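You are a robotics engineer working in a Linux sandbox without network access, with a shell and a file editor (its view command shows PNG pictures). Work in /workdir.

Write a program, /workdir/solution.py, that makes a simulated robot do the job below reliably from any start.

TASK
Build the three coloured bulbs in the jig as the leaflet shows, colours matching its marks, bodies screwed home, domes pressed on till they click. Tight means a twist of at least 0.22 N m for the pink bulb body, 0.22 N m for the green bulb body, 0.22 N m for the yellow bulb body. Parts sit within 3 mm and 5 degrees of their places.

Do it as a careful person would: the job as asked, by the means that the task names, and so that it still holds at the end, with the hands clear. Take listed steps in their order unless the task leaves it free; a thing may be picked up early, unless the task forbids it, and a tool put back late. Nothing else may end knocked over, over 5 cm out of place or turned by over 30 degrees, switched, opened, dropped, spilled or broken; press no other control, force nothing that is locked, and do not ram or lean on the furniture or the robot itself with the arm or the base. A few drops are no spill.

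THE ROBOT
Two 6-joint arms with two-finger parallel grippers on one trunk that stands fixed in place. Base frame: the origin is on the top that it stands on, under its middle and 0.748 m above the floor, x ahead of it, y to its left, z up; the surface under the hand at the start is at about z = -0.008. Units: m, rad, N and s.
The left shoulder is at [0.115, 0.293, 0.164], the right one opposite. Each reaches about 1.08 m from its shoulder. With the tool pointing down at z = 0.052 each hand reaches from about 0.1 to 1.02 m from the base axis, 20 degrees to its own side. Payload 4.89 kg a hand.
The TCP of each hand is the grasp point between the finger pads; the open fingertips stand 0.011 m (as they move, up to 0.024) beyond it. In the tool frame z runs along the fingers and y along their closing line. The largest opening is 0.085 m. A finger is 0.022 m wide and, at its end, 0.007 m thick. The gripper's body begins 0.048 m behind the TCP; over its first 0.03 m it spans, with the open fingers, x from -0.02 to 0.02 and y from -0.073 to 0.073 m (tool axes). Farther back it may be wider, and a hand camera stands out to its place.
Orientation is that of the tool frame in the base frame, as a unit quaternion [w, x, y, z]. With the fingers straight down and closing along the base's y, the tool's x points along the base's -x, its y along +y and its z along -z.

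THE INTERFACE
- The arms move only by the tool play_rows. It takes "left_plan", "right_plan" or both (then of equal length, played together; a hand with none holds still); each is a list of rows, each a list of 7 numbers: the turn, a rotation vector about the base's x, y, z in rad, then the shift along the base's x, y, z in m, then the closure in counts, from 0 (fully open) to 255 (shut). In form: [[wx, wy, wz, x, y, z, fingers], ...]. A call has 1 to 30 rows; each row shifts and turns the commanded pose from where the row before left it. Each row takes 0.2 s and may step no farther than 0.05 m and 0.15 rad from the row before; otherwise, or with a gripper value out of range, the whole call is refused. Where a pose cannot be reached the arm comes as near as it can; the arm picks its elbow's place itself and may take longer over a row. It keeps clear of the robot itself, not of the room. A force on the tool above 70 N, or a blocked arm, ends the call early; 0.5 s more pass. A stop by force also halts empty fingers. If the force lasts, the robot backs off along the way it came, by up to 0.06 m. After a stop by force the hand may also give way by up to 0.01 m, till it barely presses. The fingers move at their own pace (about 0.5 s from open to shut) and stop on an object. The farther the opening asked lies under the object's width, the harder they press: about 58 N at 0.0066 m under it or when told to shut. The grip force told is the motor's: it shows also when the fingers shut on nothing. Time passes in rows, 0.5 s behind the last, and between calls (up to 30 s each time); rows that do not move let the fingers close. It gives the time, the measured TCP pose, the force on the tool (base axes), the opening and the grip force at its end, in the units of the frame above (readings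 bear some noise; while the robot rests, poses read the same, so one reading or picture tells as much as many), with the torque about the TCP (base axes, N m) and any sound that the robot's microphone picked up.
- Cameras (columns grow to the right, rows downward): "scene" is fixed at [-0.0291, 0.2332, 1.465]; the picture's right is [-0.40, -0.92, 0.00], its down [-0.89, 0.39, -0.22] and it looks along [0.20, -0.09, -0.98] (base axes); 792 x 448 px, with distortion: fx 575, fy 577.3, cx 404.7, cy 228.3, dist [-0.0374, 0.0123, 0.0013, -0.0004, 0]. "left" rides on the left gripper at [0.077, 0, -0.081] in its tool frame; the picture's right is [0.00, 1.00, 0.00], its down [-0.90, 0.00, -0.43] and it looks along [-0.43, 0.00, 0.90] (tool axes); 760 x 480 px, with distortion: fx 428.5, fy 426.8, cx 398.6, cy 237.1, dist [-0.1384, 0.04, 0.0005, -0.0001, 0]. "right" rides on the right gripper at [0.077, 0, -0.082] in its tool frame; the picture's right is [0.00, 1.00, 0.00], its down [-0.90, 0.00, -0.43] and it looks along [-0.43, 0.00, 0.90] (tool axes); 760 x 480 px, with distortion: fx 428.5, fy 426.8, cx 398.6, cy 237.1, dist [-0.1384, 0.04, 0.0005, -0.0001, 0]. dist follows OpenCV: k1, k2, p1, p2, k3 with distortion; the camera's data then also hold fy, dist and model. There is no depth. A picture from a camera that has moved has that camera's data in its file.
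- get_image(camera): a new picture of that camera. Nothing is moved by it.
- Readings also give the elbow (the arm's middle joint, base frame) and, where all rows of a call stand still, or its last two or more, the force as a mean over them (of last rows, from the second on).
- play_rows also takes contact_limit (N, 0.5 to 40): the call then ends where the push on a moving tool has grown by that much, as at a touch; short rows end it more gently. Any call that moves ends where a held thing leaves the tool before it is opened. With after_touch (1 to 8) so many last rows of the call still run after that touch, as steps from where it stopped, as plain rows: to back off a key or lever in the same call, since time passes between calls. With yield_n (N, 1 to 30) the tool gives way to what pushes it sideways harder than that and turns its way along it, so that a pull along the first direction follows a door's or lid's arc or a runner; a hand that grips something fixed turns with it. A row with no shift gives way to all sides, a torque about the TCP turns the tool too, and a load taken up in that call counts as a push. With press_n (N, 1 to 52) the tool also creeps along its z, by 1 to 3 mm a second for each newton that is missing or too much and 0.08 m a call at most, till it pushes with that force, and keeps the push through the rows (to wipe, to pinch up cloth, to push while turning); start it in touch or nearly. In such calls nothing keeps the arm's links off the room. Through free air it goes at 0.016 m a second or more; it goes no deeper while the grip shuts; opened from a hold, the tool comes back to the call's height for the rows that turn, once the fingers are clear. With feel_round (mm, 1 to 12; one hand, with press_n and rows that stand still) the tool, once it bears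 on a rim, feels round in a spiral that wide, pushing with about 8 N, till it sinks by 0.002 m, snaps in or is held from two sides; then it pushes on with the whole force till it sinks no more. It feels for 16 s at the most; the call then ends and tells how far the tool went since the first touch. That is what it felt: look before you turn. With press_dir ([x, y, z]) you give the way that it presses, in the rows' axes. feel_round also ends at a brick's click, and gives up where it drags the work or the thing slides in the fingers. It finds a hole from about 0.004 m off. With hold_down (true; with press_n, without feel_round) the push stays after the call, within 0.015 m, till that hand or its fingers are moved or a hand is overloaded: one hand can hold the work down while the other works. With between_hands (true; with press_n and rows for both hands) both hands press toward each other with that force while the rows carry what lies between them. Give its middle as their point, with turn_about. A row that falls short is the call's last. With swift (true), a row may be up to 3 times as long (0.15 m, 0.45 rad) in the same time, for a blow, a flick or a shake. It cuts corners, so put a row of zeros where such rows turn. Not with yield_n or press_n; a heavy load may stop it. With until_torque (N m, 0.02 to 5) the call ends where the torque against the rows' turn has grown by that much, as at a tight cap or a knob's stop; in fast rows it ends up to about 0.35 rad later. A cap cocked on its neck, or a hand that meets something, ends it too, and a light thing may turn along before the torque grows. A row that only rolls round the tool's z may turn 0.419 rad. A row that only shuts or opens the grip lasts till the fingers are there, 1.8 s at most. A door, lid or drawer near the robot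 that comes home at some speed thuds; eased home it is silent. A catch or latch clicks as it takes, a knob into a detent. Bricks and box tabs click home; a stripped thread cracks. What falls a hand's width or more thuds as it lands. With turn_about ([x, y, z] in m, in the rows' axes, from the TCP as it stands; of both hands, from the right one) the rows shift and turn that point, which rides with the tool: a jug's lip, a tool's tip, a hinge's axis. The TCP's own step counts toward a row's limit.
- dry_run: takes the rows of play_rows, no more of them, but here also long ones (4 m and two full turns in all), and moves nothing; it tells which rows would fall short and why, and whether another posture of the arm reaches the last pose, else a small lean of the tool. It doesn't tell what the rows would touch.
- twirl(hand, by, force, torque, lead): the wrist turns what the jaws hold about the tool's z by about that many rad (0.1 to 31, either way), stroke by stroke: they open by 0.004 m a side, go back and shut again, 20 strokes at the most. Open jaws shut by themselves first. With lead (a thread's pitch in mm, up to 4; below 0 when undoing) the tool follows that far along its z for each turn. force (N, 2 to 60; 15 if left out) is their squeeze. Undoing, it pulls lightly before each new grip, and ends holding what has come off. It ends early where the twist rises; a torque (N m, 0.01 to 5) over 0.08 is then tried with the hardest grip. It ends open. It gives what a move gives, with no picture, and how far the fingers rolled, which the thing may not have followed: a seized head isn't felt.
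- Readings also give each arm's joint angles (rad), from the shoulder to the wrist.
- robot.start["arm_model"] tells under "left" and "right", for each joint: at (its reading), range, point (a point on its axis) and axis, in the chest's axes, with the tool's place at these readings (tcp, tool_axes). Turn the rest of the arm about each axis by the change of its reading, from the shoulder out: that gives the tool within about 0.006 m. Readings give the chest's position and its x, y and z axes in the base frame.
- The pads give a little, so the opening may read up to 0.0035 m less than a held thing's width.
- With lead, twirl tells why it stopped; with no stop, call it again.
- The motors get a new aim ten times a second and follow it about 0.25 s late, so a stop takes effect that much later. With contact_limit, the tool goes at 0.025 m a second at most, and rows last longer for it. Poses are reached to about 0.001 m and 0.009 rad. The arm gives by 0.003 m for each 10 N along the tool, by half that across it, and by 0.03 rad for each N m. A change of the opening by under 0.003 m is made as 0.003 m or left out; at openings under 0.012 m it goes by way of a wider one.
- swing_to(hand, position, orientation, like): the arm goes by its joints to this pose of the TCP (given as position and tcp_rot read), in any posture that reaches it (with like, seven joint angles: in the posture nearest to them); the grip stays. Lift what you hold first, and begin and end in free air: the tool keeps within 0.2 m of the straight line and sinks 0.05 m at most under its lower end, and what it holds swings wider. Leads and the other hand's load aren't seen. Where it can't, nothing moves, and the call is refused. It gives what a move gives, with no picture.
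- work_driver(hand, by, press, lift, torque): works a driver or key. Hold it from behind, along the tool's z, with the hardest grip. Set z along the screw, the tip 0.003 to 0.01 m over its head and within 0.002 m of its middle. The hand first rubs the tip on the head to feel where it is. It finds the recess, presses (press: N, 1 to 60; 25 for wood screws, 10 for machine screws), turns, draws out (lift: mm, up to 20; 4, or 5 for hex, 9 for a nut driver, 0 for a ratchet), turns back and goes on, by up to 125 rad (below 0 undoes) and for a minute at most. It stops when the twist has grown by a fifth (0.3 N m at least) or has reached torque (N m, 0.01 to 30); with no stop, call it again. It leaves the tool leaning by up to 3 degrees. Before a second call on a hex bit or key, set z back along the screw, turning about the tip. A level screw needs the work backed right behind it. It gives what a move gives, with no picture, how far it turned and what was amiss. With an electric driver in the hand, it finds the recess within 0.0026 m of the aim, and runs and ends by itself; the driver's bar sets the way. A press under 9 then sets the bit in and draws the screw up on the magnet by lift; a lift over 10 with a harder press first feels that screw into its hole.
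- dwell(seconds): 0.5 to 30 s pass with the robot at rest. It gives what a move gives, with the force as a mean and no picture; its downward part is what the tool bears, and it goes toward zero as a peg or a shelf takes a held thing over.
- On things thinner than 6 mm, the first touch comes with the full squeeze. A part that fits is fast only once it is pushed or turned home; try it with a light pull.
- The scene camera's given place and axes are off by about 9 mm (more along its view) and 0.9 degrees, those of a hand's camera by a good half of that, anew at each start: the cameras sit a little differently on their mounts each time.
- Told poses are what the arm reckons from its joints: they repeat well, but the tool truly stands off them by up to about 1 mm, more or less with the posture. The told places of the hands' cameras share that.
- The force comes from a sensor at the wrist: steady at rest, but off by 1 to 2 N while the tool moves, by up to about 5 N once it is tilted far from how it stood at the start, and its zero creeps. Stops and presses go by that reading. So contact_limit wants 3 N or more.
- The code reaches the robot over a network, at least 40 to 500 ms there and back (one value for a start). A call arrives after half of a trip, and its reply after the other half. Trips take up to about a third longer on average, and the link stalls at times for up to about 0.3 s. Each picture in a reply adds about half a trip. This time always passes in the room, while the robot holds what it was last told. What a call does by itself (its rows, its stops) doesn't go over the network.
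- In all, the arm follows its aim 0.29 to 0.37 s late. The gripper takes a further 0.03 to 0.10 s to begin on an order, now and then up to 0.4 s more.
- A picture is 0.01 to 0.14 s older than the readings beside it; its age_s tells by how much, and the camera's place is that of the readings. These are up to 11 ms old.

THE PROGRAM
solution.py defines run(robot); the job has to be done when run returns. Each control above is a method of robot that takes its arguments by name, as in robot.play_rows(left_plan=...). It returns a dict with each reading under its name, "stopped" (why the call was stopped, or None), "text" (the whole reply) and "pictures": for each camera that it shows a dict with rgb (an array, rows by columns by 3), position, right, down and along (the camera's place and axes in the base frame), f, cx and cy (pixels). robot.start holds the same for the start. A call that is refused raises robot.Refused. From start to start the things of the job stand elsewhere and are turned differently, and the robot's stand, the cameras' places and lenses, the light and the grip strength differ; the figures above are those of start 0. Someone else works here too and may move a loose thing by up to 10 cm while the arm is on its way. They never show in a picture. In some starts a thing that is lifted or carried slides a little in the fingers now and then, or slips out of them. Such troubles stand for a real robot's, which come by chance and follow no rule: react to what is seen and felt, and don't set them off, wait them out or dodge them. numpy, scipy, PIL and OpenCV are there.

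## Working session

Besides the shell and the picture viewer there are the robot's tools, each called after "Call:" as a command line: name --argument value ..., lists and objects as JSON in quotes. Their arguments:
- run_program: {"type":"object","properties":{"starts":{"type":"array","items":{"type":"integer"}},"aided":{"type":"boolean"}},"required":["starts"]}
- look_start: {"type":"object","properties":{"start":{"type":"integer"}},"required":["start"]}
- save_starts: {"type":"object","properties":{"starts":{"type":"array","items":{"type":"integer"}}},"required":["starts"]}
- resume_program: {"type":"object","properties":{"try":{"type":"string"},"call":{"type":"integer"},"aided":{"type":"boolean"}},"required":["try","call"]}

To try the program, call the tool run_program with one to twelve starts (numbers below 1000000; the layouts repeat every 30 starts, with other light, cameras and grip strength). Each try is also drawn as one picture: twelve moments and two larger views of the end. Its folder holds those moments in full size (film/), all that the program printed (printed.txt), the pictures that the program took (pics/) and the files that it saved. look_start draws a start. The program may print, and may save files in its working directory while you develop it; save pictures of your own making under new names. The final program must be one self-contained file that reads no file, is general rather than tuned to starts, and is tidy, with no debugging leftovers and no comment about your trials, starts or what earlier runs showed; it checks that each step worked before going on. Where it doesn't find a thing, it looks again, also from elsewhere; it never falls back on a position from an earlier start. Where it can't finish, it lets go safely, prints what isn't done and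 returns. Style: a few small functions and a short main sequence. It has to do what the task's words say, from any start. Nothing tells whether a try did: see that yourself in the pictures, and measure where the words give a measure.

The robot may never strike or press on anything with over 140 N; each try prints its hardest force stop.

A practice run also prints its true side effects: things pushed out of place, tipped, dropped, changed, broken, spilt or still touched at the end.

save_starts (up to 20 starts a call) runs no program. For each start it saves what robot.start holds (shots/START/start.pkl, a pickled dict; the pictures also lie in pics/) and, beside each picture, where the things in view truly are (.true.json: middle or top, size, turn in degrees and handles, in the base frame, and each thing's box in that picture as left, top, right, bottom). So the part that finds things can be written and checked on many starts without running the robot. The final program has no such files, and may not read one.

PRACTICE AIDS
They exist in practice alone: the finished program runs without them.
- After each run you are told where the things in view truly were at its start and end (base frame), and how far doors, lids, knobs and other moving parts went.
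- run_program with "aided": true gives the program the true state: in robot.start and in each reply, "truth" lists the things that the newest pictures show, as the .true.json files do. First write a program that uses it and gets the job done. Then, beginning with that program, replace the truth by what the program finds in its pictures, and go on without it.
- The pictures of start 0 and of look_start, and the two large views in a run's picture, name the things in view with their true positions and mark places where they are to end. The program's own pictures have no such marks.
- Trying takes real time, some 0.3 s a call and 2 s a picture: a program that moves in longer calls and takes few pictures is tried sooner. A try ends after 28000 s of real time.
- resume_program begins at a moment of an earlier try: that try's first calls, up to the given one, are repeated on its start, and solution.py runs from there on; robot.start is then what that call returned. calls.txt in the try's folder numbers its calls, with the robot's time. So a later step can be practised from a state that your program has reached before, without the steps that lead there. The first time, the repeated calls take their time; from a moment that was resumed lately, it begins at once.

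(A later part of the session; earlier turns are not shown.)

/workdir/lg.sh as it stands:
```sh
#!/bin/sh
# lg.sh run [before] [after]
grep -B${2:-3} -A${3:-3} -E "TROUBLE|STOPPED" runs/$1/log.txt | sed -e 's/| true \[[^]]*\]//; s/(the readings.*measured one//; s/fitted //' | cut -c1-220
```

```bash
cd /workdir && ./lg.sh 017_start15 3 2 | sed -n '1,7p;22,34p'; grep -m1 -B18 "does not go in" runs/017_start15/log.txt | sed -e 's/| true \[[^]]*\]//' | cut -c1-130 | head -7; ./lg.sh 017_start11 5 9;  ./lg.sh 017_start2 3 1; ./lg.sh 017_start22 1 1
```

```text
  177.6 c69 plan_grasp ==== green bulb body [ 0.358 -0.14   0.012] right tilt 17 open 0.046
  197.0 c72 confirm green bulb body sc 0.78 d [-0.2, 0.2, -0.5] lean 73.6  tilt 74 err [-0.2, -0.5, -0.4]
  201.3 c74 feel True off [-1.3, -1.2, 6.5] F [-0.1  0.9  1.1]
  201.3 c74 TROUBLE in take_hold : the fingers touched something beside the green bulb body [] [([0.354, -0.124, 0.028], 0.0464, 0.0)]
  227.5 c86 find_parts green bulb body [ 0.358 -0.14   0.011] 73 sc 0.78
  227.5 c86 plan_grasp ==== green bulb body [ 0.358 -0.14   0.011] right tilt 15 open 0.036
--
 1005.1 c472 check_load heat sink sc 0.77 0.77 0.57 lean 1.7 0.0447 56.3  tilt 0 err [-0.4, -0.2, 2.3]
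 1005.1 c472 seat_of green bulb body sc 0.81 d [0.7, -1.2, 0.0] lean 0.0  tilt 0 err [0.2, -1.0, 0.1]
 1009.6 c474 feel True off [-0.0, 0.0, 0.9] F [-0.4  0.4  0.9]
 1013.4 c476 TROUBLE in insert : the heat sink does not go in ['0.77', '0.77', '0.57'] [([0.286, -0.097, 0.144], 0.0447, 55.8)]
 1020.1 c478 check_load heat sink sc 0.77 0.77 0.77 lean 0.6 0.0447 56.0  tilt 2 err [0.9, -0.9, 1.7]
 1025.0 c480 feel True off [0.4, -0.2, 3.7] F [ 0.3 -0.1  1.1]
--
 1145.3 c543 check_built pink light disc sc 0.82 d [-0.6, 0.4, -0.0] lean 0.1  tilt 0 err [-0.3, -0.2, 0.3]
 1145.3 c543 plan_grasp ==== green light disc [ 0.505 -0.285 -0.002] right tilt 0 open 0.041
 1150.8 c546 confirm green light disc sc 0.00 d [0.0, 0.0, 0.0] lean 0.0  tilt 0 err [3.7, -68.0, 0.3]
 1150.8 c546 TROUBLE in take_hold : the green light disc is not where it was ['0.74', '0.75', '0.74'] [([0.504, -0.284, 0.053], 0.0415, 0.0)]
 1173.8 c557 find_parts green light disc [ 0.501 -0.217 -0.001] 0 sc 0.89
 1173.8 c557 plan_grasp ==== green light disc [ 0.501 -0.217 -0.002] right tilt 0 open 0.041
  768.2 c329 feel True off [-0.4, 0.3, 11.1] F [0.1 1.1 1. ]
  772.0 c332 check_load heat sink sc 0.71 0.73 0.73 lean 1.4 0.0447 54.7  tilt 0 err [-0.8, -0.3, 2.5]
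  772.0 c332 fitted seat_of pink bulb body sc 0.81 d [0.2, -0.2, 0.0] lean 0.0  tilt 0 err [0.5, -0.8, 0.1]
  776.2 c334 feel False off [-0.3, -0.3, 0.4] F [0.1 0.8 0.8]
  777.5 c335 feel True off [-0.6, 0.1, 10.9] F [-0.1  1.   1. ]
  781.3 c338 check_load heat sink sc 0.73 0.72 0.72 lean 1.5 0.0447 54.6  tilt 0 err [-0.0, -0.3, 2.2]
  781.3 c338 fitted seat_of pink bulb body sc 0.81 d [0.4, -0.4, 0.0] lean 0.0  tilt 0 err [0.7, -1.0, 0.1]
  901.6 c416 seat_of pink bulb body sc 0.74 d [0.4, -0.1, -0.0] lean 0.0  tilt 0 err [0.1, 0.0, -0.0]
  905.5 c418 feel False off [0.1, -0.3, 0.2] F [0.  0.2 0.6]
  907.6 c419 feel True off [0.3, -0.2, 4.0] F [0.8 0.2 1.2]
  911.5 c422 check_built pink bulb dome sc 0.83 d [0.4, 0.3, 1.7] lean 0.3  tilt 0 err [0.1, 0.3, -0.3]
  916.9 c425 feel True off [0.1, 0.3, 6.7] F [ 0.9 -0.2  1. ]
  942.5 c433 TROUBLE in press_home : the pink bulb dome does not click ['0.56', '0.62', '0.61'] [([0.33, 0.21, 0.17], 0.0848, 0.0)]
  965.4 c442 find_parts pink bulb dome 
  980.6 c448 notice_on_bulbs pink bulb dome sc 0.97 d [0.6, 0.0, 2.6] lean 0.6  tilt 0 err [0.3, 0.1, 0.6]
  980.6 c448 notice_on_bulbs pink bulb dome sc 0.97 d [0.6, 0.0, -2.7] lean 0.7  tilt 0 err [0.3, 0.1, 0.6]
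  980.6 c448 notice_on_bulbs pink bulb dome sc 0.97 d [0.6, 0.0, -10.7] lean 0.7  tilt 0 err [0.3, 0.1, 0.6]
  980.6 c448 notice_on_bulbs pink bulb dome sc 0.41 d [-0.0, -0.1, -1.3] lean 2.0  tilt 0 err [-23.2, -97.7, -3.3]
  980.6 c448 notice_on_bulbs pink bulb dome sc 0.41 d [-0.0, -0.1, -6.6] lean 1.9  tilt 0 err [-23.2, -97.7, -3.3]
  980.6 c448 notice_on_bulbs pink bulb dome sc 0.22 d [-3.0, -4.8, -1.8] lean 6.4  tilt 0 err [-26.2, -102.3, 9.5]
  980.6 c448 notice_on_bulbs pink bulb dome sc 0.45 d [-0.0, -0.8, -2.2] lean 3.0  tilt 0 err [-47.2, -195.1, -4.1]
  980.6 c448 notice_on_bulbs pink bulb dome sc 0.46 d [0.1, -0.6, -7.2] lean 2.4  tilt 0 err [-47.1, -194.9, -3.9]
  723.9 c299 confirm heat sink sc 0.81 d [0.1, 0.4, 0.0] lean 0.0  tilt 0 err [0.5, 0.8, -0.7]
  726.9 c301 feel False off [0.6, 0.1, 19.4] F [-0.4 -0.3 -0.3]
  726.9 c302 confirm heat sink sc 0.76 d [-0.1, -0.3, 0.0] lean 0.0  tilt 0 err [0.4, 0.4, -0.7]
  729.3 c304 TROUBLE in close_on : the right fingers did not close on the part ['0.72', '0.77', '0.77'] [([0.223, 0.42, 0.044], 0.0349, 0.1)]
  732.8 c306 winding_route 6
--
 1061.3 c444 confirm pink bulb dome sc 0.84 d [-0.4, -0.6, 0.0] lean 0.0  tilt 0 err [0.9, -0.1, -0.0]
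 1065.9 c446 feel False off [0.2, -0.5, 0.8] F [-0.2  0.2 -0.3]
 1065.9 c447 confirm pink bulb dome sc 0.85 d [-0.2, -0.1, 0.0] lean 0.0  tilt 0 err [0.7, -0.3, -0.0]
 1065.9 c448 STOPPED stopped in row 1 (right hand): the held thing left the tool; the commanded pose is now the measured one
 1069.0 c449 close_on 0.0524 7.7
--
 1135.3 c475 confirm green bulb dome sc 0.77 d [-0.6, -0.4, 0.0] lean 0.0  tilt 0 err [-0.3, 0.2, -0.0]
 1139.9 c477 feel False off [0.2, 0.3, 0.3] F [-0.1  0.   0.7]
 1139.9 c478 confirm green bulb dome sc 0.82 d [-0.3, 0.2, 0.0] lean 0.0  tilt 0 err [-0.5, 0.4, -0.0]
 1139.9 c479 STOPPED stopped in row 1 (left hand): the held thing left the tool; the commanded pose is now the measured one
 1142.9 c480 close_on 0.0528 7.3
  812.2 c314 confirm heat sink sc 0.03 d [0.1, -0.3, 0.0] lean 0.0  tilt 0 err [6.8, -61.4, 0.1]
  812.2 c314 TROUBLE in take_hold : the heat sink is not where it was ['0.79', '0.79', '0.79'] [([0.077, 0.111, 0.06], 0.0675, 0.1)]
  833.1 c323 find_parts  heat sink [0.07  0.172 0.005] 0 sc 0.73
--
 1050.6 c413 feel False off [0.4, 0.1, 0.1] F [-0.8  0.3 -0.1]
 1053.0 c415 TROUBLE in check_load : the pink bulb dome is not in the fingers as it should be ['0.38', '0.44', '0.44'] [([0.379, -0.508, 0.041], 0.0522, 7.9)]
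 1058.7 c417 feel True off [-0.0, 0.3, 1.1] F [-1.3  0.   0.6]
--
 1190.5 c481 feel False off [0.4, -0.1, -0.2] F [-0.8  0.3 -0.7]
 1193.7 c483 TROUBLE in check_load : the yellow bulb dome is not in the fingers as it should be ['0.27', '0.25', '0.46'] [([0.38, -0.568, 0.043], 0.0514, 7.9)]
 1199.5 c485 feel True off [-0.1, -0.0, 1.1] F [-1.2 -0.2  0.5]
```

```bash
cd /workdir && ls && wc -l src/*.py && cat src/00_head.py src/10_geometry.py src/15_parts.py src/20_arm.py
```

```text
base0.py
build.sh
cal0.py
cover.py
dev.py
drytest.py
ed.py
fake.py
jig0.py
lab.py
lg.sh
pics
runs
sheet.py
shots
solution.py
src
start0
state.py
t_ba.py
t_find.py
t_leaf.py
t_plan.py
t_route.py
t_sim.py
t_zero.py
tmp
truth.py
vis0.py
    9 src/00_head.py
   58 src/10_geometry.py
  147 src/15_parts.py
   73 src/20_arm.py
   98 src/30_view.py
  154 src/35_match.py
   72 src/40_fixtures.py
  220 src/50_hand.py
  145 src/60_bench.py
  189 src/70_grasp.py
  201 src/80_job.py
 1366 total
"""Builds three coloured bulbs in the jig: bodies, drivers, heat sinks, light discs, domes."""
from contextlib import suppress
from dataclasses import dataclass, replace
from functools import cache, cached_property

import cv2
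import numpy as np
from scipy.spatial.transform import Rotation

# ---------------------------------------------------------------- geometry

UP = np.array([0.0, 0.0, 1.0])
DOWNWARD = np.diag([-1.0, 1.0, -1.0])


def unit(v):
    return v / np.maximum(np.linalg.norm(v, axis=-1, keepdims=True), 1e-12)


def turn(axis, angle):
    """Rotation matrices about the x, y or z axis."""
    return Rotation.from_rotvec(np.multiply.outer(angle, np.eye(3)["xyz".index(axis)])).as_matrix()


def pose_of(position=(0, 0, 0), rotation=np.eye(3)):
    position = np.asarray(position, float)
    pose = np.zeros(np.broadcast_shapes(position.shape[:-1], rotation.shape[:-2]) + (4, 4))
    pose[..., :3, :3], pose[..., :3, 3], pose[..., 3, 3] = rotation, position, 1
    return pose


def moved(pose, change):
    """The pose turned about its own origin by change[:3] and shifted by change[3:]."""
    return pose_of(pose[:3, 3] + change[3:], Rotation.from_rotvec(change[:3]).as_matrix() @ pose[:3, :3])


def change_between(a, b):
    return np.r_[Rotation.from_matrix(b[:3, :3] @ a[:3, :3].T).as_rotvec(), b[:3, 3] - a[:3, 3]]


def raised(pose, height):
    return pose_of(UP * height) @ pose


def to_world(pose, points):
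    return points @ np.swapaxes(pose[..., :3, :3], -1, -2) + (pose[..., None, :3, 3] if pose.ndim > 2 else pose[:3, 3])


def to_local(pose, points):
    return (points - pose[:3, 3]) @ pose[:3, :3]


def lean(pose):
    """Angle between the pose's z axis and straight up."""
    return np.arccos(np.clip(pose[..., 2, 2], -1, 1))


def distance_to(solid, points):
    """Signed distance to a box (pose, three half sizes) or a cylinder (pose, radius and half height)."""
    pose, half = solid
    p = abs(to_local(pose, points))
    if len(half) == 2:
        p = np.stack([np.hypot(p[..., 0], p[..., 1]), p[..., 2]], -1)
    out = p - half
    return np.linalg.norm(np.maximum(out, 0), axis=-1) + np.minimum(out.max(-1), 0)


# ---------------------------------------------------------------- the parts

COLOURS = ("pink", "green", "yellow")


@dataclass(frozen=True)
class Grip:
    width: float
    height: float               # over the part's foot
    lowest: float               # the fingertips stay above this height
    squeeze: float = 0.011      # how far under the width the fingers aim


@dataclass(frozen=True, eq=False)
class Kind:
    """A turned part. Its outline lists radius and height in mm and the finish from there on, outside first."""
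    name: str
    outline: tuple
    finish: str = ""            # by which it is spotted, besides its own colour
    leans: tuple = (0.0,)       # of its axis, in the ways that it can lie
    grips: tuple = ()           # the first is for building, the second for getting it out of a bad lie
    seat: float = 0.0           # of the placed part's foot over the table
    entry: float = 0.0          # how far over its seat the part is still free
    travel: float = 0.0         # how far it sinks from its seat when it is made fast

    @cached_property
    def corners(self):
        return np.array([corner[:2] for corner in self.outline]) / 1000

    @cached_property
    def normals(self):
        return unit(np.diff(self.corners, axis=0)[:, ::-1] * [1, -1])

    @cached_property
    def radius(self):
        return self.corners[:, 0].max()

    @cached_property
    def height(self):
        return self.corners[:, 1].max()

    @cached_property
    def section(self):
        """Where there is material, by height and radius in quarter millimetres."""
        image = np.zeros((400, 400), np.uint8)
        cv2.fillPoly(image, [np.int32(self.corners * 4000)], 1)
        return cv2.polylines(image, [np.int32(self.corners * 4000)], False, 0, 3) > 0

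    def distance(self, points):
        """From points in the part's frame to its surface."""
        flat = np.stack([np.hypot(points[..., 0], points[..., 1]), points[..., 2]], -1)[..., None, :] - self.corners[:-1]
        sides = np.diff(self.corners, axis=0)
        share = np.clip((flat * sides).sum(-1) / (sides ** 2).sum(-1), 0, 1)
        return np.linalg.norm(flat - share[..., None] * sides, axis=-1).min(-1)


BODY = Kind("bulb body", (
    (0, 0, "dull"), (8, 0, "dull"), (11.7, 4, "dull"), (12.2, 17, "pale"), (16.1, 34, "pale"), (26.8, 50.9, "own"),
    (28.2, 62, "white"), (19.7, 62, "pale"), (19, 55, "pale"), (10.5, 36, "pale"), (10.5, 26, "pale"), (0, 26, "")),
    finish="white", leans=(0, 1.2, np.pi), grips=(Grip(0.0555, 0.058, 0.044), Grip(0.024, 0.011, 0.003)),
    seat=0.0276, entry=0.019, travel=0.0058)
DRIVER = Kind("bulb driver", (
    (0, 0, "blue"), (8.5, 0, "blue"), (9.5, 1.2, "blue"), (9.8, 27.8, "blue"), (6.1, 28, "pale"), (6, 44.2, "dull"), (6, 48.5, "pale"),
    (6.1, 51, "pale"), (4.7, 53.2, "pale"), (0, 53.2, "")),
    finish="blue", leans=(0, np.pi / 2), grips=(Grip(0.012, 0.043, 0.038), Grip(0.0194, 0.02, 0.012)), seat=0.048, entry=0.04)
SINK = Kind("heat sink", (
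    (6.1, 0, "white"), (19.2, 0, "dull"), (19.2, 5.5, "white"), (22.5, 5.5, "dull"), (22.6, 12.6, "white"), (21.6, 15, "white"),
    (6.1, 15, "dull"), (6.1, 0, "")),
    finish="white", leans=(0, np.pi / 2, np.pi), grips=(Grip(0.0455, 0.01, 0.0075),), seat=0.0781, entry=0.027)
DISC = Kind("light disc", (
    (6.1, 0, "own"), (19.8, 0, "own"), (20.2, 3, "own"), (9.5, 3, "pale"), (9.8, 12, "white"), (6.1, 12, "dull"), (6.1, 0, "")),
    leans=(0, 2.4, np.pi), grips=(Grip(0.0192, 0.008, 0.0045), Grip(0.04, 0.0015, 0.0015)), seat=0.093, entry=0.012)
DOME = Kind("bulb dome", (
    (26, 0, "own"), (27.8, 0, "own"), (28.7, 6, "own"), (29, 13, "own"), (28.2, 21, "own"), (25.6, 28.5, "own"), (21.6, 34.5, "own"),
    (15, 39.3, "own"), (7, 41.8, "own"), (0, 42.3, "own"), (0, 40, "own"), (20, 32, "own"), (26.5, 12, "own"), (26, 0, "")),
    leans=(0, 1.9, 2.8), grips=(Grip(0.0555, 0.011, 0.003, 0.004),), seat=0.085, entry=0.025, travel=0.0013)
SOCKET = Kind("socket", (
    (0, 12, "dark"), (30, 12, "dark"), (30, 14, "dull"), (19.8, 22.2, "dark"), (20, 43, "dull"), (15.1, 43, "dark"), (14, 21.8, "dull"),
    (0, 21.8, "")))
RING = Kind("ring", ((0, 6, "wood"), (17.8, 6, "dark"), (17.8, 26, "pale"), (13.8, 26, "dark"), (13.8, 6, "wood"), (0, 6, "")))


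def swept(outline, angles):
    """Radius and height, turned about the z axis."""
    radius, height, angles = np.broadcast_arrays(outline[..., 0], outline[..., 1], angles)
    return np.stack([radius * np.cos(angles), radius * np.sin(angles), height], -1)


@dataclass(eq=False)
class Thing:
    kind: Kind
    colour: str
    pose: np.ndarray            # origin in the middle of the foot, z along the axis
    score: float = 0.0

    @property
    def name(self):
        return f"{self.colour} {self.kind.name}".strip()

    @property
    def middle(self):
        return to_world(self.pose, UP * self.kind.height / 2)

    def solids(self):
        """A stack of three cylinders that covers the thing."""
        radii, heights = self.kind.corners.T
        levels = np.linspace(0, self.kind.height, 4)
        wide = [radii[(heights > a - 0.009) & (heights < b + 0.007)].max() for a, b in zip(levels, levels[1:])]
        return [(self.pose @ pose_of(UP * (a + levels[1] / 2)), (r, levels[1] / 2)) for a, r in zip(levels, wide)]

    def hull(self):
        return to_world(self.pose, swept(self.kind.corners[1:7, None], np.arange(12) * np.pi / 6).reshape(-1, 3))

    def hides(self, points, eye):
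        points, eye = to_local(self.pose, points), to_local(self.pose, eye)
        rays = unit(eye - points)
        nearest = ((UP * self.kind.height / 2 - points) * rays).sum(1)
        along = np.maximum(nearest[:, None] + np.arange(-0.042, 0.042, 0.001), 0.001)
        x, y, z = 4000 * (points[:, None] + along[..., None] * rays[:, None]).T
        return self.kind.section[tuple(np.clip([z, np.hypot(x, y)], 0, 399).astype(int))].any(0)

    def contour(self, view, others=()):
        """Points on the edges that the view should show, and the edges' directions there."""
        corners, normals = self.kind.corners, self.kind.normals
        eye = to_local(self.pose, view.pose[:3, 3])
        bearing = np.arctan2(eye[1], eye[0])
        gain, bar = normals[:, 0] * np.hypot(eye[0], eye[1]), (normals * (corners[:-1] - [0, eye[2]])).sum(1)
        points, directions = [], []
        for i, (a, b) in enumerate(zip(corners, corners[1:])):
            angles = np.linspace(-np.pi, np.pi, int(a[0] * 2500), endpoint=False)
            before, after = gain[i - 1] * np.cos(angles) > bar[i - 1], gain[i] * np.cos(angles) > bar[i]
            sharp = normals[i - 1] @ normals[i] < 0.3 or self.kind.outline[i - 1][2] != self.kind.outline[i][2]
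            angles = bearing + angles[before | after if sharp else before ^ after]
            points.append(swept(a, angles))
            directions.append(swept(np.array([1, 0]), angles + np.pi / 2))
            if abs(bar[i]) < abs(gain[i]) and a[0] + b[0] > 0:
                line = np.linspace(a, b, int(np.linalg.norm(b - a) * 400) + 2)[1:-1]
                for angle in bearing + np.arccos(bar[i] / gain[i]) * np.array([-1, 1]):
                    points.append(swept(line, angle))
                    directions.append(swept(unit(b - a) + 0 * line, angle))
        points, directions = to_world(self.pose, np.vstack(points)), np.vstack(directions) @ self.pose[:3, :3].T
        seen = view.locate(points)[2]
        for thing in (self, *others):
            seen[seen] = ~thing.hides(points[seen], view.pose[:3, 3])
        return points[seen], directions[seen]


# ---------------------------------------------------------------- the arms' shape (the left mirrors the right)

MIRROR = {"right": np.eye(4), "left": np.diag([1.0, -1.0, 1.0, 1.0])}
HUB = np.array([0.06, -0.42, 0.1637])
UPPER_ARM, FOREARM, SIDESTEP, WRIST, TOOL = 0.425, 0.392, 0.134, 0.1, 0.242
JOINT_RANGE = np.array([[-2.9, -1.5, 0.3, -1.0, 0.3, -2.95], [2.9, 1.85, 2.8, 4.6, 2.84, 2.95]])
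CAMERA_AT, CAMERA_ALONG = np.array([0.077, 0, -0.081]), np.array([-0.43, 0, 0.903])
MAST = [(pose_of([0, 0, 0.04]), (0.055, 0.05)),
        (pose_of([-0.02, 0, 0.1]), (0.095, 0.03, 0.02)),
        (pose_of([-0.097, 0, 0.5], turn("y", -0.225)), (0.025, 0.42))]
MAST_BALLS = np.vstack([[0, 0, 0.03, 0.05], np.linspace([-0.09, 0, 0.1, 0.03], [0.05, 0, 0.1, 0.03], 6),
                        np.linspace([-0.01, 0, 0.12, 0.022], [-0.1, 0, 0.5, 0.022], 16)])


def tool_pose(side, joints):
    swing, lift, elbow, pitch, yaw, roll = np.moveaxis(np.asarray(joints, float), -1, 0)
    slope = lift + elbow - pitch
    out = UPPER_ARM * np.sin(lift) + FOREARM * np.sin(lift + elbow) + WRIST * np.cos(slope)
    high = UPPER_ARM * np.cos(lift) + FOREARM * np.cos(lift + elbow) - WRIST * np.sin(slope)
    wrist = pose_of(np.stack([out, SIDESTEP + 0 * out, high], -1),
                    turn("y", slope) @ turn("x", np.pi / 2 - yaw) @ turn("z", -roll) @ DOWNWARD)
    return MIRROR[side] @ pose_of(HUB, turn("z", swing)) @ wrist @ pose_of(UP * TOOL) @ MIRROR[side]


def joints_for(side, poses):
    """Elbow-up joint angles for each tool pose, and whether the arm reaches it."""
    poses = MIRROR[side] @ poses @ MIRROR[side]
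    x, y, z = (poses[:, :3, 3] - TOOL * poses[:, :3, 2] - HUB).T
    radius = np.maximum(np.hypot(x, y), SIDESTEP)
    swing = (np.arctan2(y, x) - np.arcsin(SIDESTEP / radius) + np.pi) % (2 * np.pi) - np.pi
    r = turn("z", -swing) @ poses[:, :3, :3] @ DOWNWARD
    slope = np.arctan2(r[:, 0, 2], r[:, 2, 2])
    out, high = np.sqrt(radius ** 2 - SIDESTEP ** 2) - WRIST * np.cos(slope), z + WRIST * np.sin(slope)
    elbow = np.arccos(np.clip((out ** 2 + high ** 2 - UPPER_ARM ** 2 - FOREARM ** 2) / (2 * UPPER_ARM * FOREARM), -1, 1))
    lift = np.arctan2(out, high) - np.arctan2(FOREARM * np.sin(elbow), UPPER_ARM + FOREARM * np.cos(elbow))
    joints = np.stack([swing, lift, elbow, lift + elbow - slope, np.arccos(np.clip(-r[:, 1, 2], -1, 1)),
                       -np.arctan2(r[:, 1, 0], r[:, 1, 1])], -1)
    return joints, (radius > 0.17) & ((joints > JOINT_RANGE[0]) & (joints < JOINT_RANGE[1])).all(-1)


def arm_balls(side, joints):
    """Centres and radii of balls that cover the arm; the first 14 are its column, shoulder and upper arm."""
    swing, lift, elbow, pitch = joints.T[:4]
    across, zero = np.array([0.0, 1.0, 0.0]), np.zeros((len(joints), 3))
    bend = turn("y", lift)[..., 2] * UPPER_ARM
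    end = bend + turn("y", lift + elbow)[..., 2] * FOREARM
    knuckle, ahead = end + SIDESTEP * across, turn("y", lift + elbow - pitch)[..., 0]
    links = [(zero - 0.15 * UP, zero, 0.078, 4), (zero + 0.08 * across, zero + 0.15 * across, 0.068, 2),
             (zero + 0.138 * across, bend + 0.138 * across, 0.058, 8), (bend + 0.15 * across, bend, 0.068, 3),
             (bend, end, 0.048, 8), (end - 0.015 * across, knuckle, 0.046, 4),
             (knuckle - 0.02 * ahead, knuckle + WRIST * ahead, 0.046, 3)]
    centres = np.concatenate([np.linspace(a, b, n, axis=1) for a, b, _, n in links], 1)
    radii = np.concatenate([[radius] * n for _, _, radius, n in links])
    return to_world(MIRROR[side] @ pose_of(HUB, turn("z", swing)), centres), radii


def fingertip(opening):
    """How far the fingertips stand beyond the TCP."""
    return np.sqrt(0.057 ** 2 - (opening / 2 - 0.005) ** 2) - 0.0328


def hand_balls(opening):
    """Rows of x, y, z, radius in the tool frame that cover the gripper and its camera."""
    y, tip = opening / 2, fingertip(opening)
    finger = [(x, y + 0.0037, tip - back, 0.0045) for x in (-0.0075, 0, 0.0075) for back in (0.0042, 0.012)]
    finger += [(x * wide, y + out, tip - back, radius) for x in (-1, 1) for wide, out, back, radius in
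               ((0.005, 0.007, 0.022, 0.008), (0.004, 0.01, 0.034, 0.011), (0.006, 0.015, 0.048, 0.015))]
    finger += [(0, 0.024 + 0.75 * y, tip - 0.066, 0.02), (0, 0.043 + 0.25 * y, -0.066, 0.021)]
    stem = [(0, 0, z, 0.042) for z in np.linspace(-0.09, -0.26, 6)]
    camera = [(0.05, 0, -0.115, 0.025), (0.085, -0.012, -0.094, 0.026), (0.085, 0.012, -0.094, 0.026)]
    return np.vstack([finger, np.array(finger) * [1, -1, 1, 1], stem, camera])
```

```bash
cd /workdir && cat src/30_view.py src/35_match.py src/40_fixtures.py
```

```text
# ---------------------------------------------------------------- pictures

HUES = {"pink": (332, 21, 0.3), "green": (132, 42, 0.27), "yellow": (48, 13, 0.5), "blue": (226, 24, 0.36), "wood": (24, 24, 0.22)}
FINISHES = (*HUES, "mark", "white", "pale", "dull", "dark")


def ramp(value, middle, width):
    return np.clip((value - middle) / width + 0.5, 0, 1)


def balanced(rgb):
    """The picture scaled so that the grey table top reads 1 in each channel."""
    pixels = rgb[:300:6, ::6].reshape(-1, 3) + 1.0
    grey = np.median(pixels[np.ptp(pixels, axis=1) < 0.3 * pixels.max(1)], 0)
    for _ in range(3):
        ratio = np.log(pixels / grey)
        plain = (np.ptp(ratio, axis=1) < 0.15) & (pixels.mean(1) < 175)
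        grey = np.median(pixels[plain], 0) if plain.any() else grey
    return ((rgb + 1.0) / grey).astype(np.float32)


def finish_maps(image):
    """How well each pixel fits each finish, from 0 to 1."""
    hue, saturation, value = cv2.split(cv2.cvtColor(cv2.GaussianBlur(image, (0, 0), 0.7), cv2.COLOR_RGB2HSV))
    saturation = saturation * ramp(value, 0.25, 0.3)
    maps = [ramp(abs((hue - middle + 180) % 360 - 180), span, -8) * ramp(saturation, least, 0.12) for middle, span, least in HUES.values()]
    dull = ramp(saturation, 0.33, -0.12)
    bright = ramp(value, 1.35, 0.4)
    return np.stack([*maps, np.max(maps[:3], 0), dull * bright, dull * ramp(value, 0.7, 0.4), dull, 1 - bright], -1)


class View:
    """A picture from a hand's camera."""

    def __init__(self, hand, picture):
        self.hand, self.lens = hand, picture
        axes = Rotation.from_matrix(np.transpose([picture["right"], picture["down"], picture["along"]])).as_matrix()
        self.told = pose_of(picture["position"], axes)
        centres, radii = hand.balls(hand.pose[None], hand.opening)
        self.robot_balls = np.vstack([np.c_[centres[0], radii][:-9], MAST_BALLS])
        image = balanced(picture["rgb"])
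        self.size = np.array(image.shape[1::-1])
        self.finishes = finish_maps(image).astype(np.float16)
        tones = np.log(cv2.GaussianBlur(image, (0, 0), 0.8) + 1)
        self.tones = 2 * tones - 1.3 * tones.mean(-1, keepdims=True)
        self.mount()

    def mount(self):
        """Take over what is known of the camera's true seat, and note how far each pixel sees past the robot."""
        self.pose = self.told @ moved(np.eye(4), self.hand.camera_error)
        self.free = np.full(self.size[::-1], np.inf, np.float32)
        depths = to_local(self.pose, self.robot_balls[:, :3])[:, 2]
        for depth, ball in sorted(zip(depths, self.robot_balls), key=lambda pair: -pair[0]):
            if depth > 1.3 * ball[3]:
                radius = int(self.lens["f"] * (ball[3] + 0.001) / depth)
                cv2.circle(self.free, self.project(ball[:3]).astype(int).tolist(), radius, depth - ball[3] / 2, -1)

    def project(self, points, pose=None):
        local = to_local(self.pose if pose is None else pose, points)
        flat = local[..., :2] / np.maximum(local[..., 2:], 0.01)
        k1, k2, p1, p2, _ = self.lens["dist"]
        square = np.minimum(flat[..., :1] ** 2 + flat[..., 1:] ** 2, 4)
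        bent = flat * (1 + square * (k1 + k2 * square) + 2 * (flat @ [[p2], [p1]])) + square * [p2, p1]
        return bent * [self.lens["f"], self.lens["fy"]] + [self.lens["cx"], self.lens["cy"]]

    def locate(self, points):
        """Row and column of each point, and whether it is in sight."""
        pixels = self.project(points) + 0.5
        inside = np.clip(pixels, 3, self.size - 4)
        column, row = inside[..., 0].astype(int), inside[..., 1].astype(int)
        return row, column, (inside == pixels).all(-1) & ((points - self.pose[:3, 3]) @ self.pose[:3, 2] < self.free[row, column])

    def edges(self, points, directions, reach):
        """For model edges: the picture's best edge within so many pixels, its normal, its offset and its strength."""
        pixels = self.project(points)
        normals = unit((self.project(points + 1e-4 * directions) - pixels)[:, ::-1] * [1, -1])
        offsets = np.arange(-reach - 1, reach + 1.1, 0.5)
        grid = (pixels[:, None] + offsets[:, None] * normals[:, None]).astype(np.float32)
        tones = cv2.remap(self.tones, grid, None, cv2.INTER_LINEAR, borderMode=cv2.BORDER_REPLICATE)
        slope = np.linalg.norm(tones[:, 2:] - tones[:, :-2], axis=-1)
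        before, here, after = slope[:, :-2], slope[:, 1:-1], slope[:, 2:]
        strength = here * (here > before) * (here >= after)
        best = np.arange(len(points)), (strength / (1 + 2 * (offsets[2:-2] / reach) ** 2)).argmax(1)
        offset = (offsets[2:-2] + np.clip(0.25 * (after - before) / (abs(2 * here - before - after) + 1e-9), -0.25, 0.25))[best]
        return pixels + offset[:, None] * normals, normals, offset, ramp(strength[best], 0.03, 0.03)

    def patches(self, finish, height):
        """Middles of the patches with that finish, taken to lie at that height."""
        mask = (self.finishes[..., FINISHES.index(finish)] > 0.5).astype(np.uint8)
        _, _, stats, middles = cv2.connectedComponentsWithStats(mask)
        matrix = np.array([[self.lens["f"], 0, self.lens["cx"]], [0, self.lens["fy"], self.lens["cy"]], [0, 0, 1]])
        flat = cv2.undistortPoints(np.nan_to_num(middles)[:, None], matrix, np.array(self.lens["dist"], float))[:, 0]
        rays = np.c_[flat, np.ones(len(flat))] @ self.pose[:3, :3].T
        depths = (height - self.pose[2, 3]) / np.minimum(rays[:, 2], -0.1)
        areas = stats[:, 4] * (depths / self.lens["f"]) ** 2
        return (self.pose[:3, 3] + depths[:, None] * rays)[(areas > 7e-5) & (areas < 0.006) & (stats[:, 4] > 25)]


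# ---------------------------------------------------------------- matching shapes to pictures

TELLING = {"pale": 0.25, "dull": 0.1}
# How far a fit may turn and shift a thing.
FREE = np.array([0.2, 0.2, 0.2, 0.01, 0.01, 0.01])
UPRIGHT = np.array([1e-5, 1e-5, 1e-5, 0.01, 0.01, 0.003])
ON_TABLE = np.array([1e-5, 1e-5, 1e-5, 0.005, 0.005, 1e-5])


def pattern(spots):
    """Arrays of place, normal, finish and weight from a list of such spots."""
    places, normals, finishes, weights = zip(*spots)
    return np.array(places), np.array(normals), np.array([*map(FINISHES.index, finishes)]), np.array(weights) / sum(weights)


@cache
def part_pattern(kind, colour):
    spots = []
    for a, b, normal, (_, _, finish) in zip(kind.corners, kind.corners[1:], kind.normals, kind.outline):
        area = (a[0] + b[0]) * np.linalg.norm(b - a) * TELLING.get(finish, 1)
        count = int(30 * area / kind.radius ** 2)
        for i in range(count if normal[0] > -0.1 else 0):
            spots.append((swept(a + (b - a) * (i + 0.5) / count, 2.4 * i), swept(normal, 2.4 * i), finish.replace("own", colour), 1))
    return pattern(spots)


def agreement(spots, poses, views):
    """For each pose, the share of the pattern that the views show with the right finish."""
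    places, normals, finishes, weights = spots
    places, normals = to_world(poses, places), normals @ np.swapaxes(poses[..., :3, :3], -1, -2)
    right, total = np.zeros(poses.shape[:-2]), 0.02 * max(len(views), 1) ** 0.5
    for view in views:
        row, column, seen = view.locate(places)
        weight = weights * seen * np.maximum(np.einsum("...i,...i", unit(view.pose[:3, 3] - places), normals), 0)
        right, total = right + (weight * view.finishes[row, column, finishes]).sum(-1), total + weight.sum(-1)
    return right / total


def climb(rate, guesses, spread, rounds=8):
    """The best-rated row that is found by scattering ever closer round the best guesses."""
    rng = np.random.default_rng(0)
    for i in range(rounds):
        best = guesses[np.argsort(-rate(guesses))[:10]]
        guesses = np.vstack([best, np.repeat(best, 7, 0) + rng.normal(size=(70, len(spread))) * spread * 0.7 ** i])
    return best[0]


def sightings(thing, views, reach, others=()):
    """For each view: points of the thing's edges in its own frame, where the view shows them, and weighted normals."""
    for view in views:
        points, directions = thing.contour(view, others)
        if len(points):
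            pixels, normals, _, strength = view.edges(points, directions, reach)
            yield view, to_local(thing.pose, points), pixels, normals * strength[:, None]


def adjusted(misses, guess, spread, scale):
    """One robust least-squares step on misses in pixels, for unknowns that should lie within the spread of zero."""
    base = misses(guess)
    slopes = np.transpose([(misses(guess + 1e-3 * step) - base) * 1e3 for step in np.diag(spread)])
    step = np.zeros(len(guess))
    for _ in range(6):
        weighted = slopes.T / (1 + ((base + slopes @ step) / scale) ** 2) / (3 * scale) ** 2
        step = -np.linalg.solve(weighted @ slopes + np.eye(len(guess)), weighted @ base + guess / spread)
    return guess + step * spread


def fitted(thing, views, spread, others=(), axes=np.eye(3), reaches=(6, 4, 2.5, 2)):
    """The thing with its edges laid on those in the views; the spread tells how far it may turn and shift along the axes."""
    def pose(change):
        return moved(thing.pose, (change.reshape(2, 3) @ axes.T).ravel())

    def misses(change):
        return np.concatenate([[0], *(((view.project(to_world(pose(change), points)) - pixels) * normals).sum(1)
                                      for view, points, pixels, normals in seen)])
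    found, change = replace(thing), np.zeros(6)
    for reach in reaches:
        seen = list(sightings(found, views, reach, others))
        change = adjusted(misses, change, np.array(spread), reach / 3)
        found.pose = pose(change)
    found.score = support(found, views, others)
    return found


def support(thing, views, others=()):
    """The share of the thing's edges that the views show."""
    hits, count = 0, 10
    for view in views:
        points, directions = thing.contour(view, others)
        if len(points):
            leeway = 0.8 + 0.12 / np.linalg.norm(thing.middle - view.pose[:3, 3])
            _, _, offset, strength = view.edges(points, directions, 3)
            hits, count = hits + strength @ ramp(abs(offset), leeway, -1), count + len(points)
    return hits / count


def shows(thing, finish, views):
    """The share of the thing's faces with that finish that have it in the views."""
    places, normals, finishes, weights = part_pattern(thing.kind, thing.colour)
    return agreement((places, normals, finishes, 10 * weights * (finishes == FINISHES.index(finish))), thing.pose, views)


def resting(kind, rows, table):
    """Poses from rows of the middle's x and y, the gap to the table, and the axis's lean and heading."""
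    x, y, gap, tilt, heading = np.moveaxis(rows, -1, 0)
    radii, heights = kind.corners.T
    low = (np.multiply.outer(np.cos(tilt), heights - kind.height / 2) - np.multiply.outer(abs(np.sin(tilt)), radii)).min(-1)
    middle = np.stack([x, y, table + np.clip(gap, 0, 0.045) - low], -1)
    return pose_of(middle, turn("z", heading) @ turn("y", tilt)) @ pose_of(-UP * kind.height / 2)


def part_near(kind, colour, point, views, table):
    """The best account that the views give of such a part lying about there."""
    around = point + 0.02 * np.vstack([np.eye(3), -np.eye(3)])
    views = sorted((view for view in views if view.locate(point)[2]),
                   key=lambda view: np.linalg.norm(view.pose[:3, 3] - point) - view.locate(around)[2].mean())[:5]
    spots, stereo, found = part_pattern(kind, colour), len(views) > 1, [Thing(kind, colour, pose_of(point))]
    for tilt in kind.leans:
        lying = 0 < tilt < np.pi
        spread = np.array([0.006, 0.006, 0.004 * stereo, 0.15 * lying, 0.3])
        guesses = np.random.default_rng(0).normal(size=(500 if lying else 150, 5)) * spread * [2, 2, 1, 1, 20]
        best = climb(lambda rows: agreement(spots, resting(kind, rows, table), views), guesses + [*point[:2], 0, tilt, 0], spread)
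        thing = Thing(kind, colour, resting(kind, best, table))
        if agreement(spots, thing.pose, views) > 0.35:
            thing = fitted(thing, views, (FREE if lying else UPRIGHT) * [1, 1, 1, 1, 1, max(stereo, 0.1)])
            thing.score *= min(1, 0.2 + 1.6 * shows(thing, colour or kind.finish, views))
            found.append(thing)
    return max(found, key=lambda thing: thing.score - 0.04 * (lean(thing.pose) > 0.01))


def overlap(a, b):
    return min(distance_to(solid, inner.middle) for outer, inner in ((a, b), (b, a)) for solid in outer.solids()) < 0.004


def find_parts(kind, colour, count, views, table, possible):
    """Up to so many parts of a kind and colour that the views show at possible places."""
    finishes = {colour or kind.finish, kind.finish or colour}
    seeds = [Thing(kind, colour, pose_of([x, y, table])) for finish in sorted(finishes) for view in views
             for x, y, _ in view.patches(finish, table + 0.6 * kind.height)]
    seeds = [seed for seed in seeds if possible(seed)]
    rating = agreement(part_pattern(kind, colour), np.reshape([seed.pose for seed in seeds], (-1, 4, 4)), views)
    found, tried = [], []
    for seed in (seeds[i] for i in np.argsort(-rating)):
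        sure = [thing for thing in found if thing.score > 0.65]
        if len(sure) == count:
            break
        if not any(overlap(seed, thing) for thing in sure) and all(np.linalg.norm(seed.middle - old) > 0.02 for old in tried):
            tried.append(seed.middle)
            thing = part_near(kind, colour, seed.middle, views, table)
            if thing.score > 0.48 and possible(thing) and all(thing.score > old.score for old in found if overlap(thing, old)):
                found = [old for old in found if not overlap(thing, old)] + [thing]
    return sorted(found, key=lambda thing: -thing.score)[:count]


# ---------------------------------------------------------------- the jig, the rack and the leaflet

SOCKETS = [pose_of([0, y, 0]) for y in (0.1, 0, -0.1)]
RINGS = [pose_of([0, y, 0]) for y in (0.08, 0, -0.08)]
MARK = np.array([(-0.0377, y, 0.0122) for y in (-0.014, -0.005, 0.005, 0.014)])
SLANT = turn("y", -1.08)
DRAWN_JIGS = ((0.046, 0.15), (0.046, 0.05), (0.058, -0.05), (0.06, -0.15), (0.072, -0.15))


def board_spots(half, height):
    """Wood just inside the edge of a board and none just outside."""
    border = [(x, y, x, 0) for x in (-1, 1) for y in np.linspace(-0.9, 0.9, 8)] + [(x, y, 0, y) for x in (-0.6, 0, 0.6) for y in (-1, 1)]
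    return [((x * half[0] + out * dx, y * half[1] + out * dy, height), UP, finish, weight)
            for x, y, dx, dy in border for out, finish, weight in ((-0.006, "wood", 1), (0.01, "dull", 0.4))]


def mark_spots(socket, finish):
    return [(point, UP, finish, 1.5) for point in to_world(socket, MARK)]


JIG = (pattern(board_spots((0.044, 0.16), 0.012) + [spot for socket in SOCKETS for spot in mark_spots(socket, "mark")]),
       [(pose_of(), (0.044, 0.16, 0.012))] + [(socket, half) for socket in SOCKETS for half in ((0.029, 0.018), (0.02, 0.043))])
RACK = (pattern(board_spots((0.029, 0.12), 0.006)),
        [(pose_of(), (0.029, 0.12, 0.006))] + [(ring, (0.018, 0.026)) for ring in RINGS])
LEAFLET = (pattern([(SLANT @ [x, y, 0], SLANT[:, 2], "white", 1) for x in (0.008, 0.022, 0.11, 0.25) for y in np.linspace(-0.2, 0.2, 7)]
                   + [(SLANT @ [x, y + dy, 0], SLANT[:, 2], "wood", 1) for x, y in DRAWN_JIGS for dy in (-0.038, -0.014, 0.014, 0.038)]
                   + [(SLANT @ [x, y, 0], UP, "dark", 1) for x in (0.01, 0.05, 0.1, 0.15) for y in (-0.225, 0.225)]
                   + [((x, y, 0), UP, "dark", 0.7) for x in (-0.012, -0.04) for y in np.linspace(-0.2, 0.2, 7)]),
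           [(pose_of(SLANT @ [0.15, 0, -0.08], turn("y", -1.14)), (0.175, 0.23, 0.093))])


def find_fixture(fixture, views, table, where=lambda points: True):
    """Pose of a fixture whose front faces the robot, and how well the views agree with it."""
    def poses(rows):
        return pose_of(rows * [1, 1, 0] + UP * table, turn("z", rows[..., 2]))
    guesses = np.mgrid[0.1:0.8:0.02, -0.5:0.5:0.03, -1.2:1.21:0.2].reshape(3, -1).T
    guesses = guesses[where(guesses * [1, 1, 0])].reshape(-1, 3)
    best = poses(climb(lambda rows: agreement(fixture[0], poses(rows), views), guesses, [0.012, 0.02, 0.1], 12))
    return best, agreement(fixture[0], best, views)


def rack_by_rings(rack, views):
    """The rack's exact pose, from a rough one."""
    rings = [fitted(Thing(RING, "", rack @ ring), views, ON_TABLE, reaches=(10, 8, 5, 3, 2)).pose[:3, 3] for ring in RINGS]
    x, y, _ = rings[0] - rings[-1]
    return pose_of(np.mean(rings, 0), turn("z", np.arctan2(-x, y)))


def mark_colour(socket, views):
    return max(COLOURS, key=lambda colour: agreement(pattern(mark_spots(socket, colour)), np.eye(4), views))


def calibrate(hand, views, jig):
    """Find the true seat of the hand's camera together with the jig's pose, from views of the jig from many sides."""
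    def misses(x):
        pose, mount = moved(jig, x[6:]), moved(np.eye(4), x[:6])
        return np.concatenate([((view.project(to_world(pose @ socket, points), view.told @ mount) - pixels) * normals).sum(1)
                               for socket, (view, points, pixels, normals) in seen])
    spread, x = np.array([0.02, 0.02, 0.02, 0.01, 0.01, 0.01, 1e-5, 1e-5, 0.05, 0.02, 0.02, 0.02]), np.zeros(12)
    shown = [find_fixture(JIG, [view], jig[2, 3], lambda p: np.linalg.norm(p - jig[:3, 3], axis=1) < 0.035)[0] for view in views]
    for reach in (10, 8, 5, 3, 2, 2):
        seen = [(socket, sighting) for view, pose in zip(views, shown) for socket in SOCKETS
                for sighting in sightings(Thing(SOCKET, "", pose @ socket), [view], reach)]
        x = adjusted(misses, x, spread, reach / 3)
        hand.camera_error, shown = x[:6], [moved(jig, x[6:])] * len(views)
        for view in views:
            view.mount()
    if np.median(abs(misses(x))) > 0.7:
        raise Trouble(f"the {hand.side} camera does not show the jig clearly")
    return shown[0]
```

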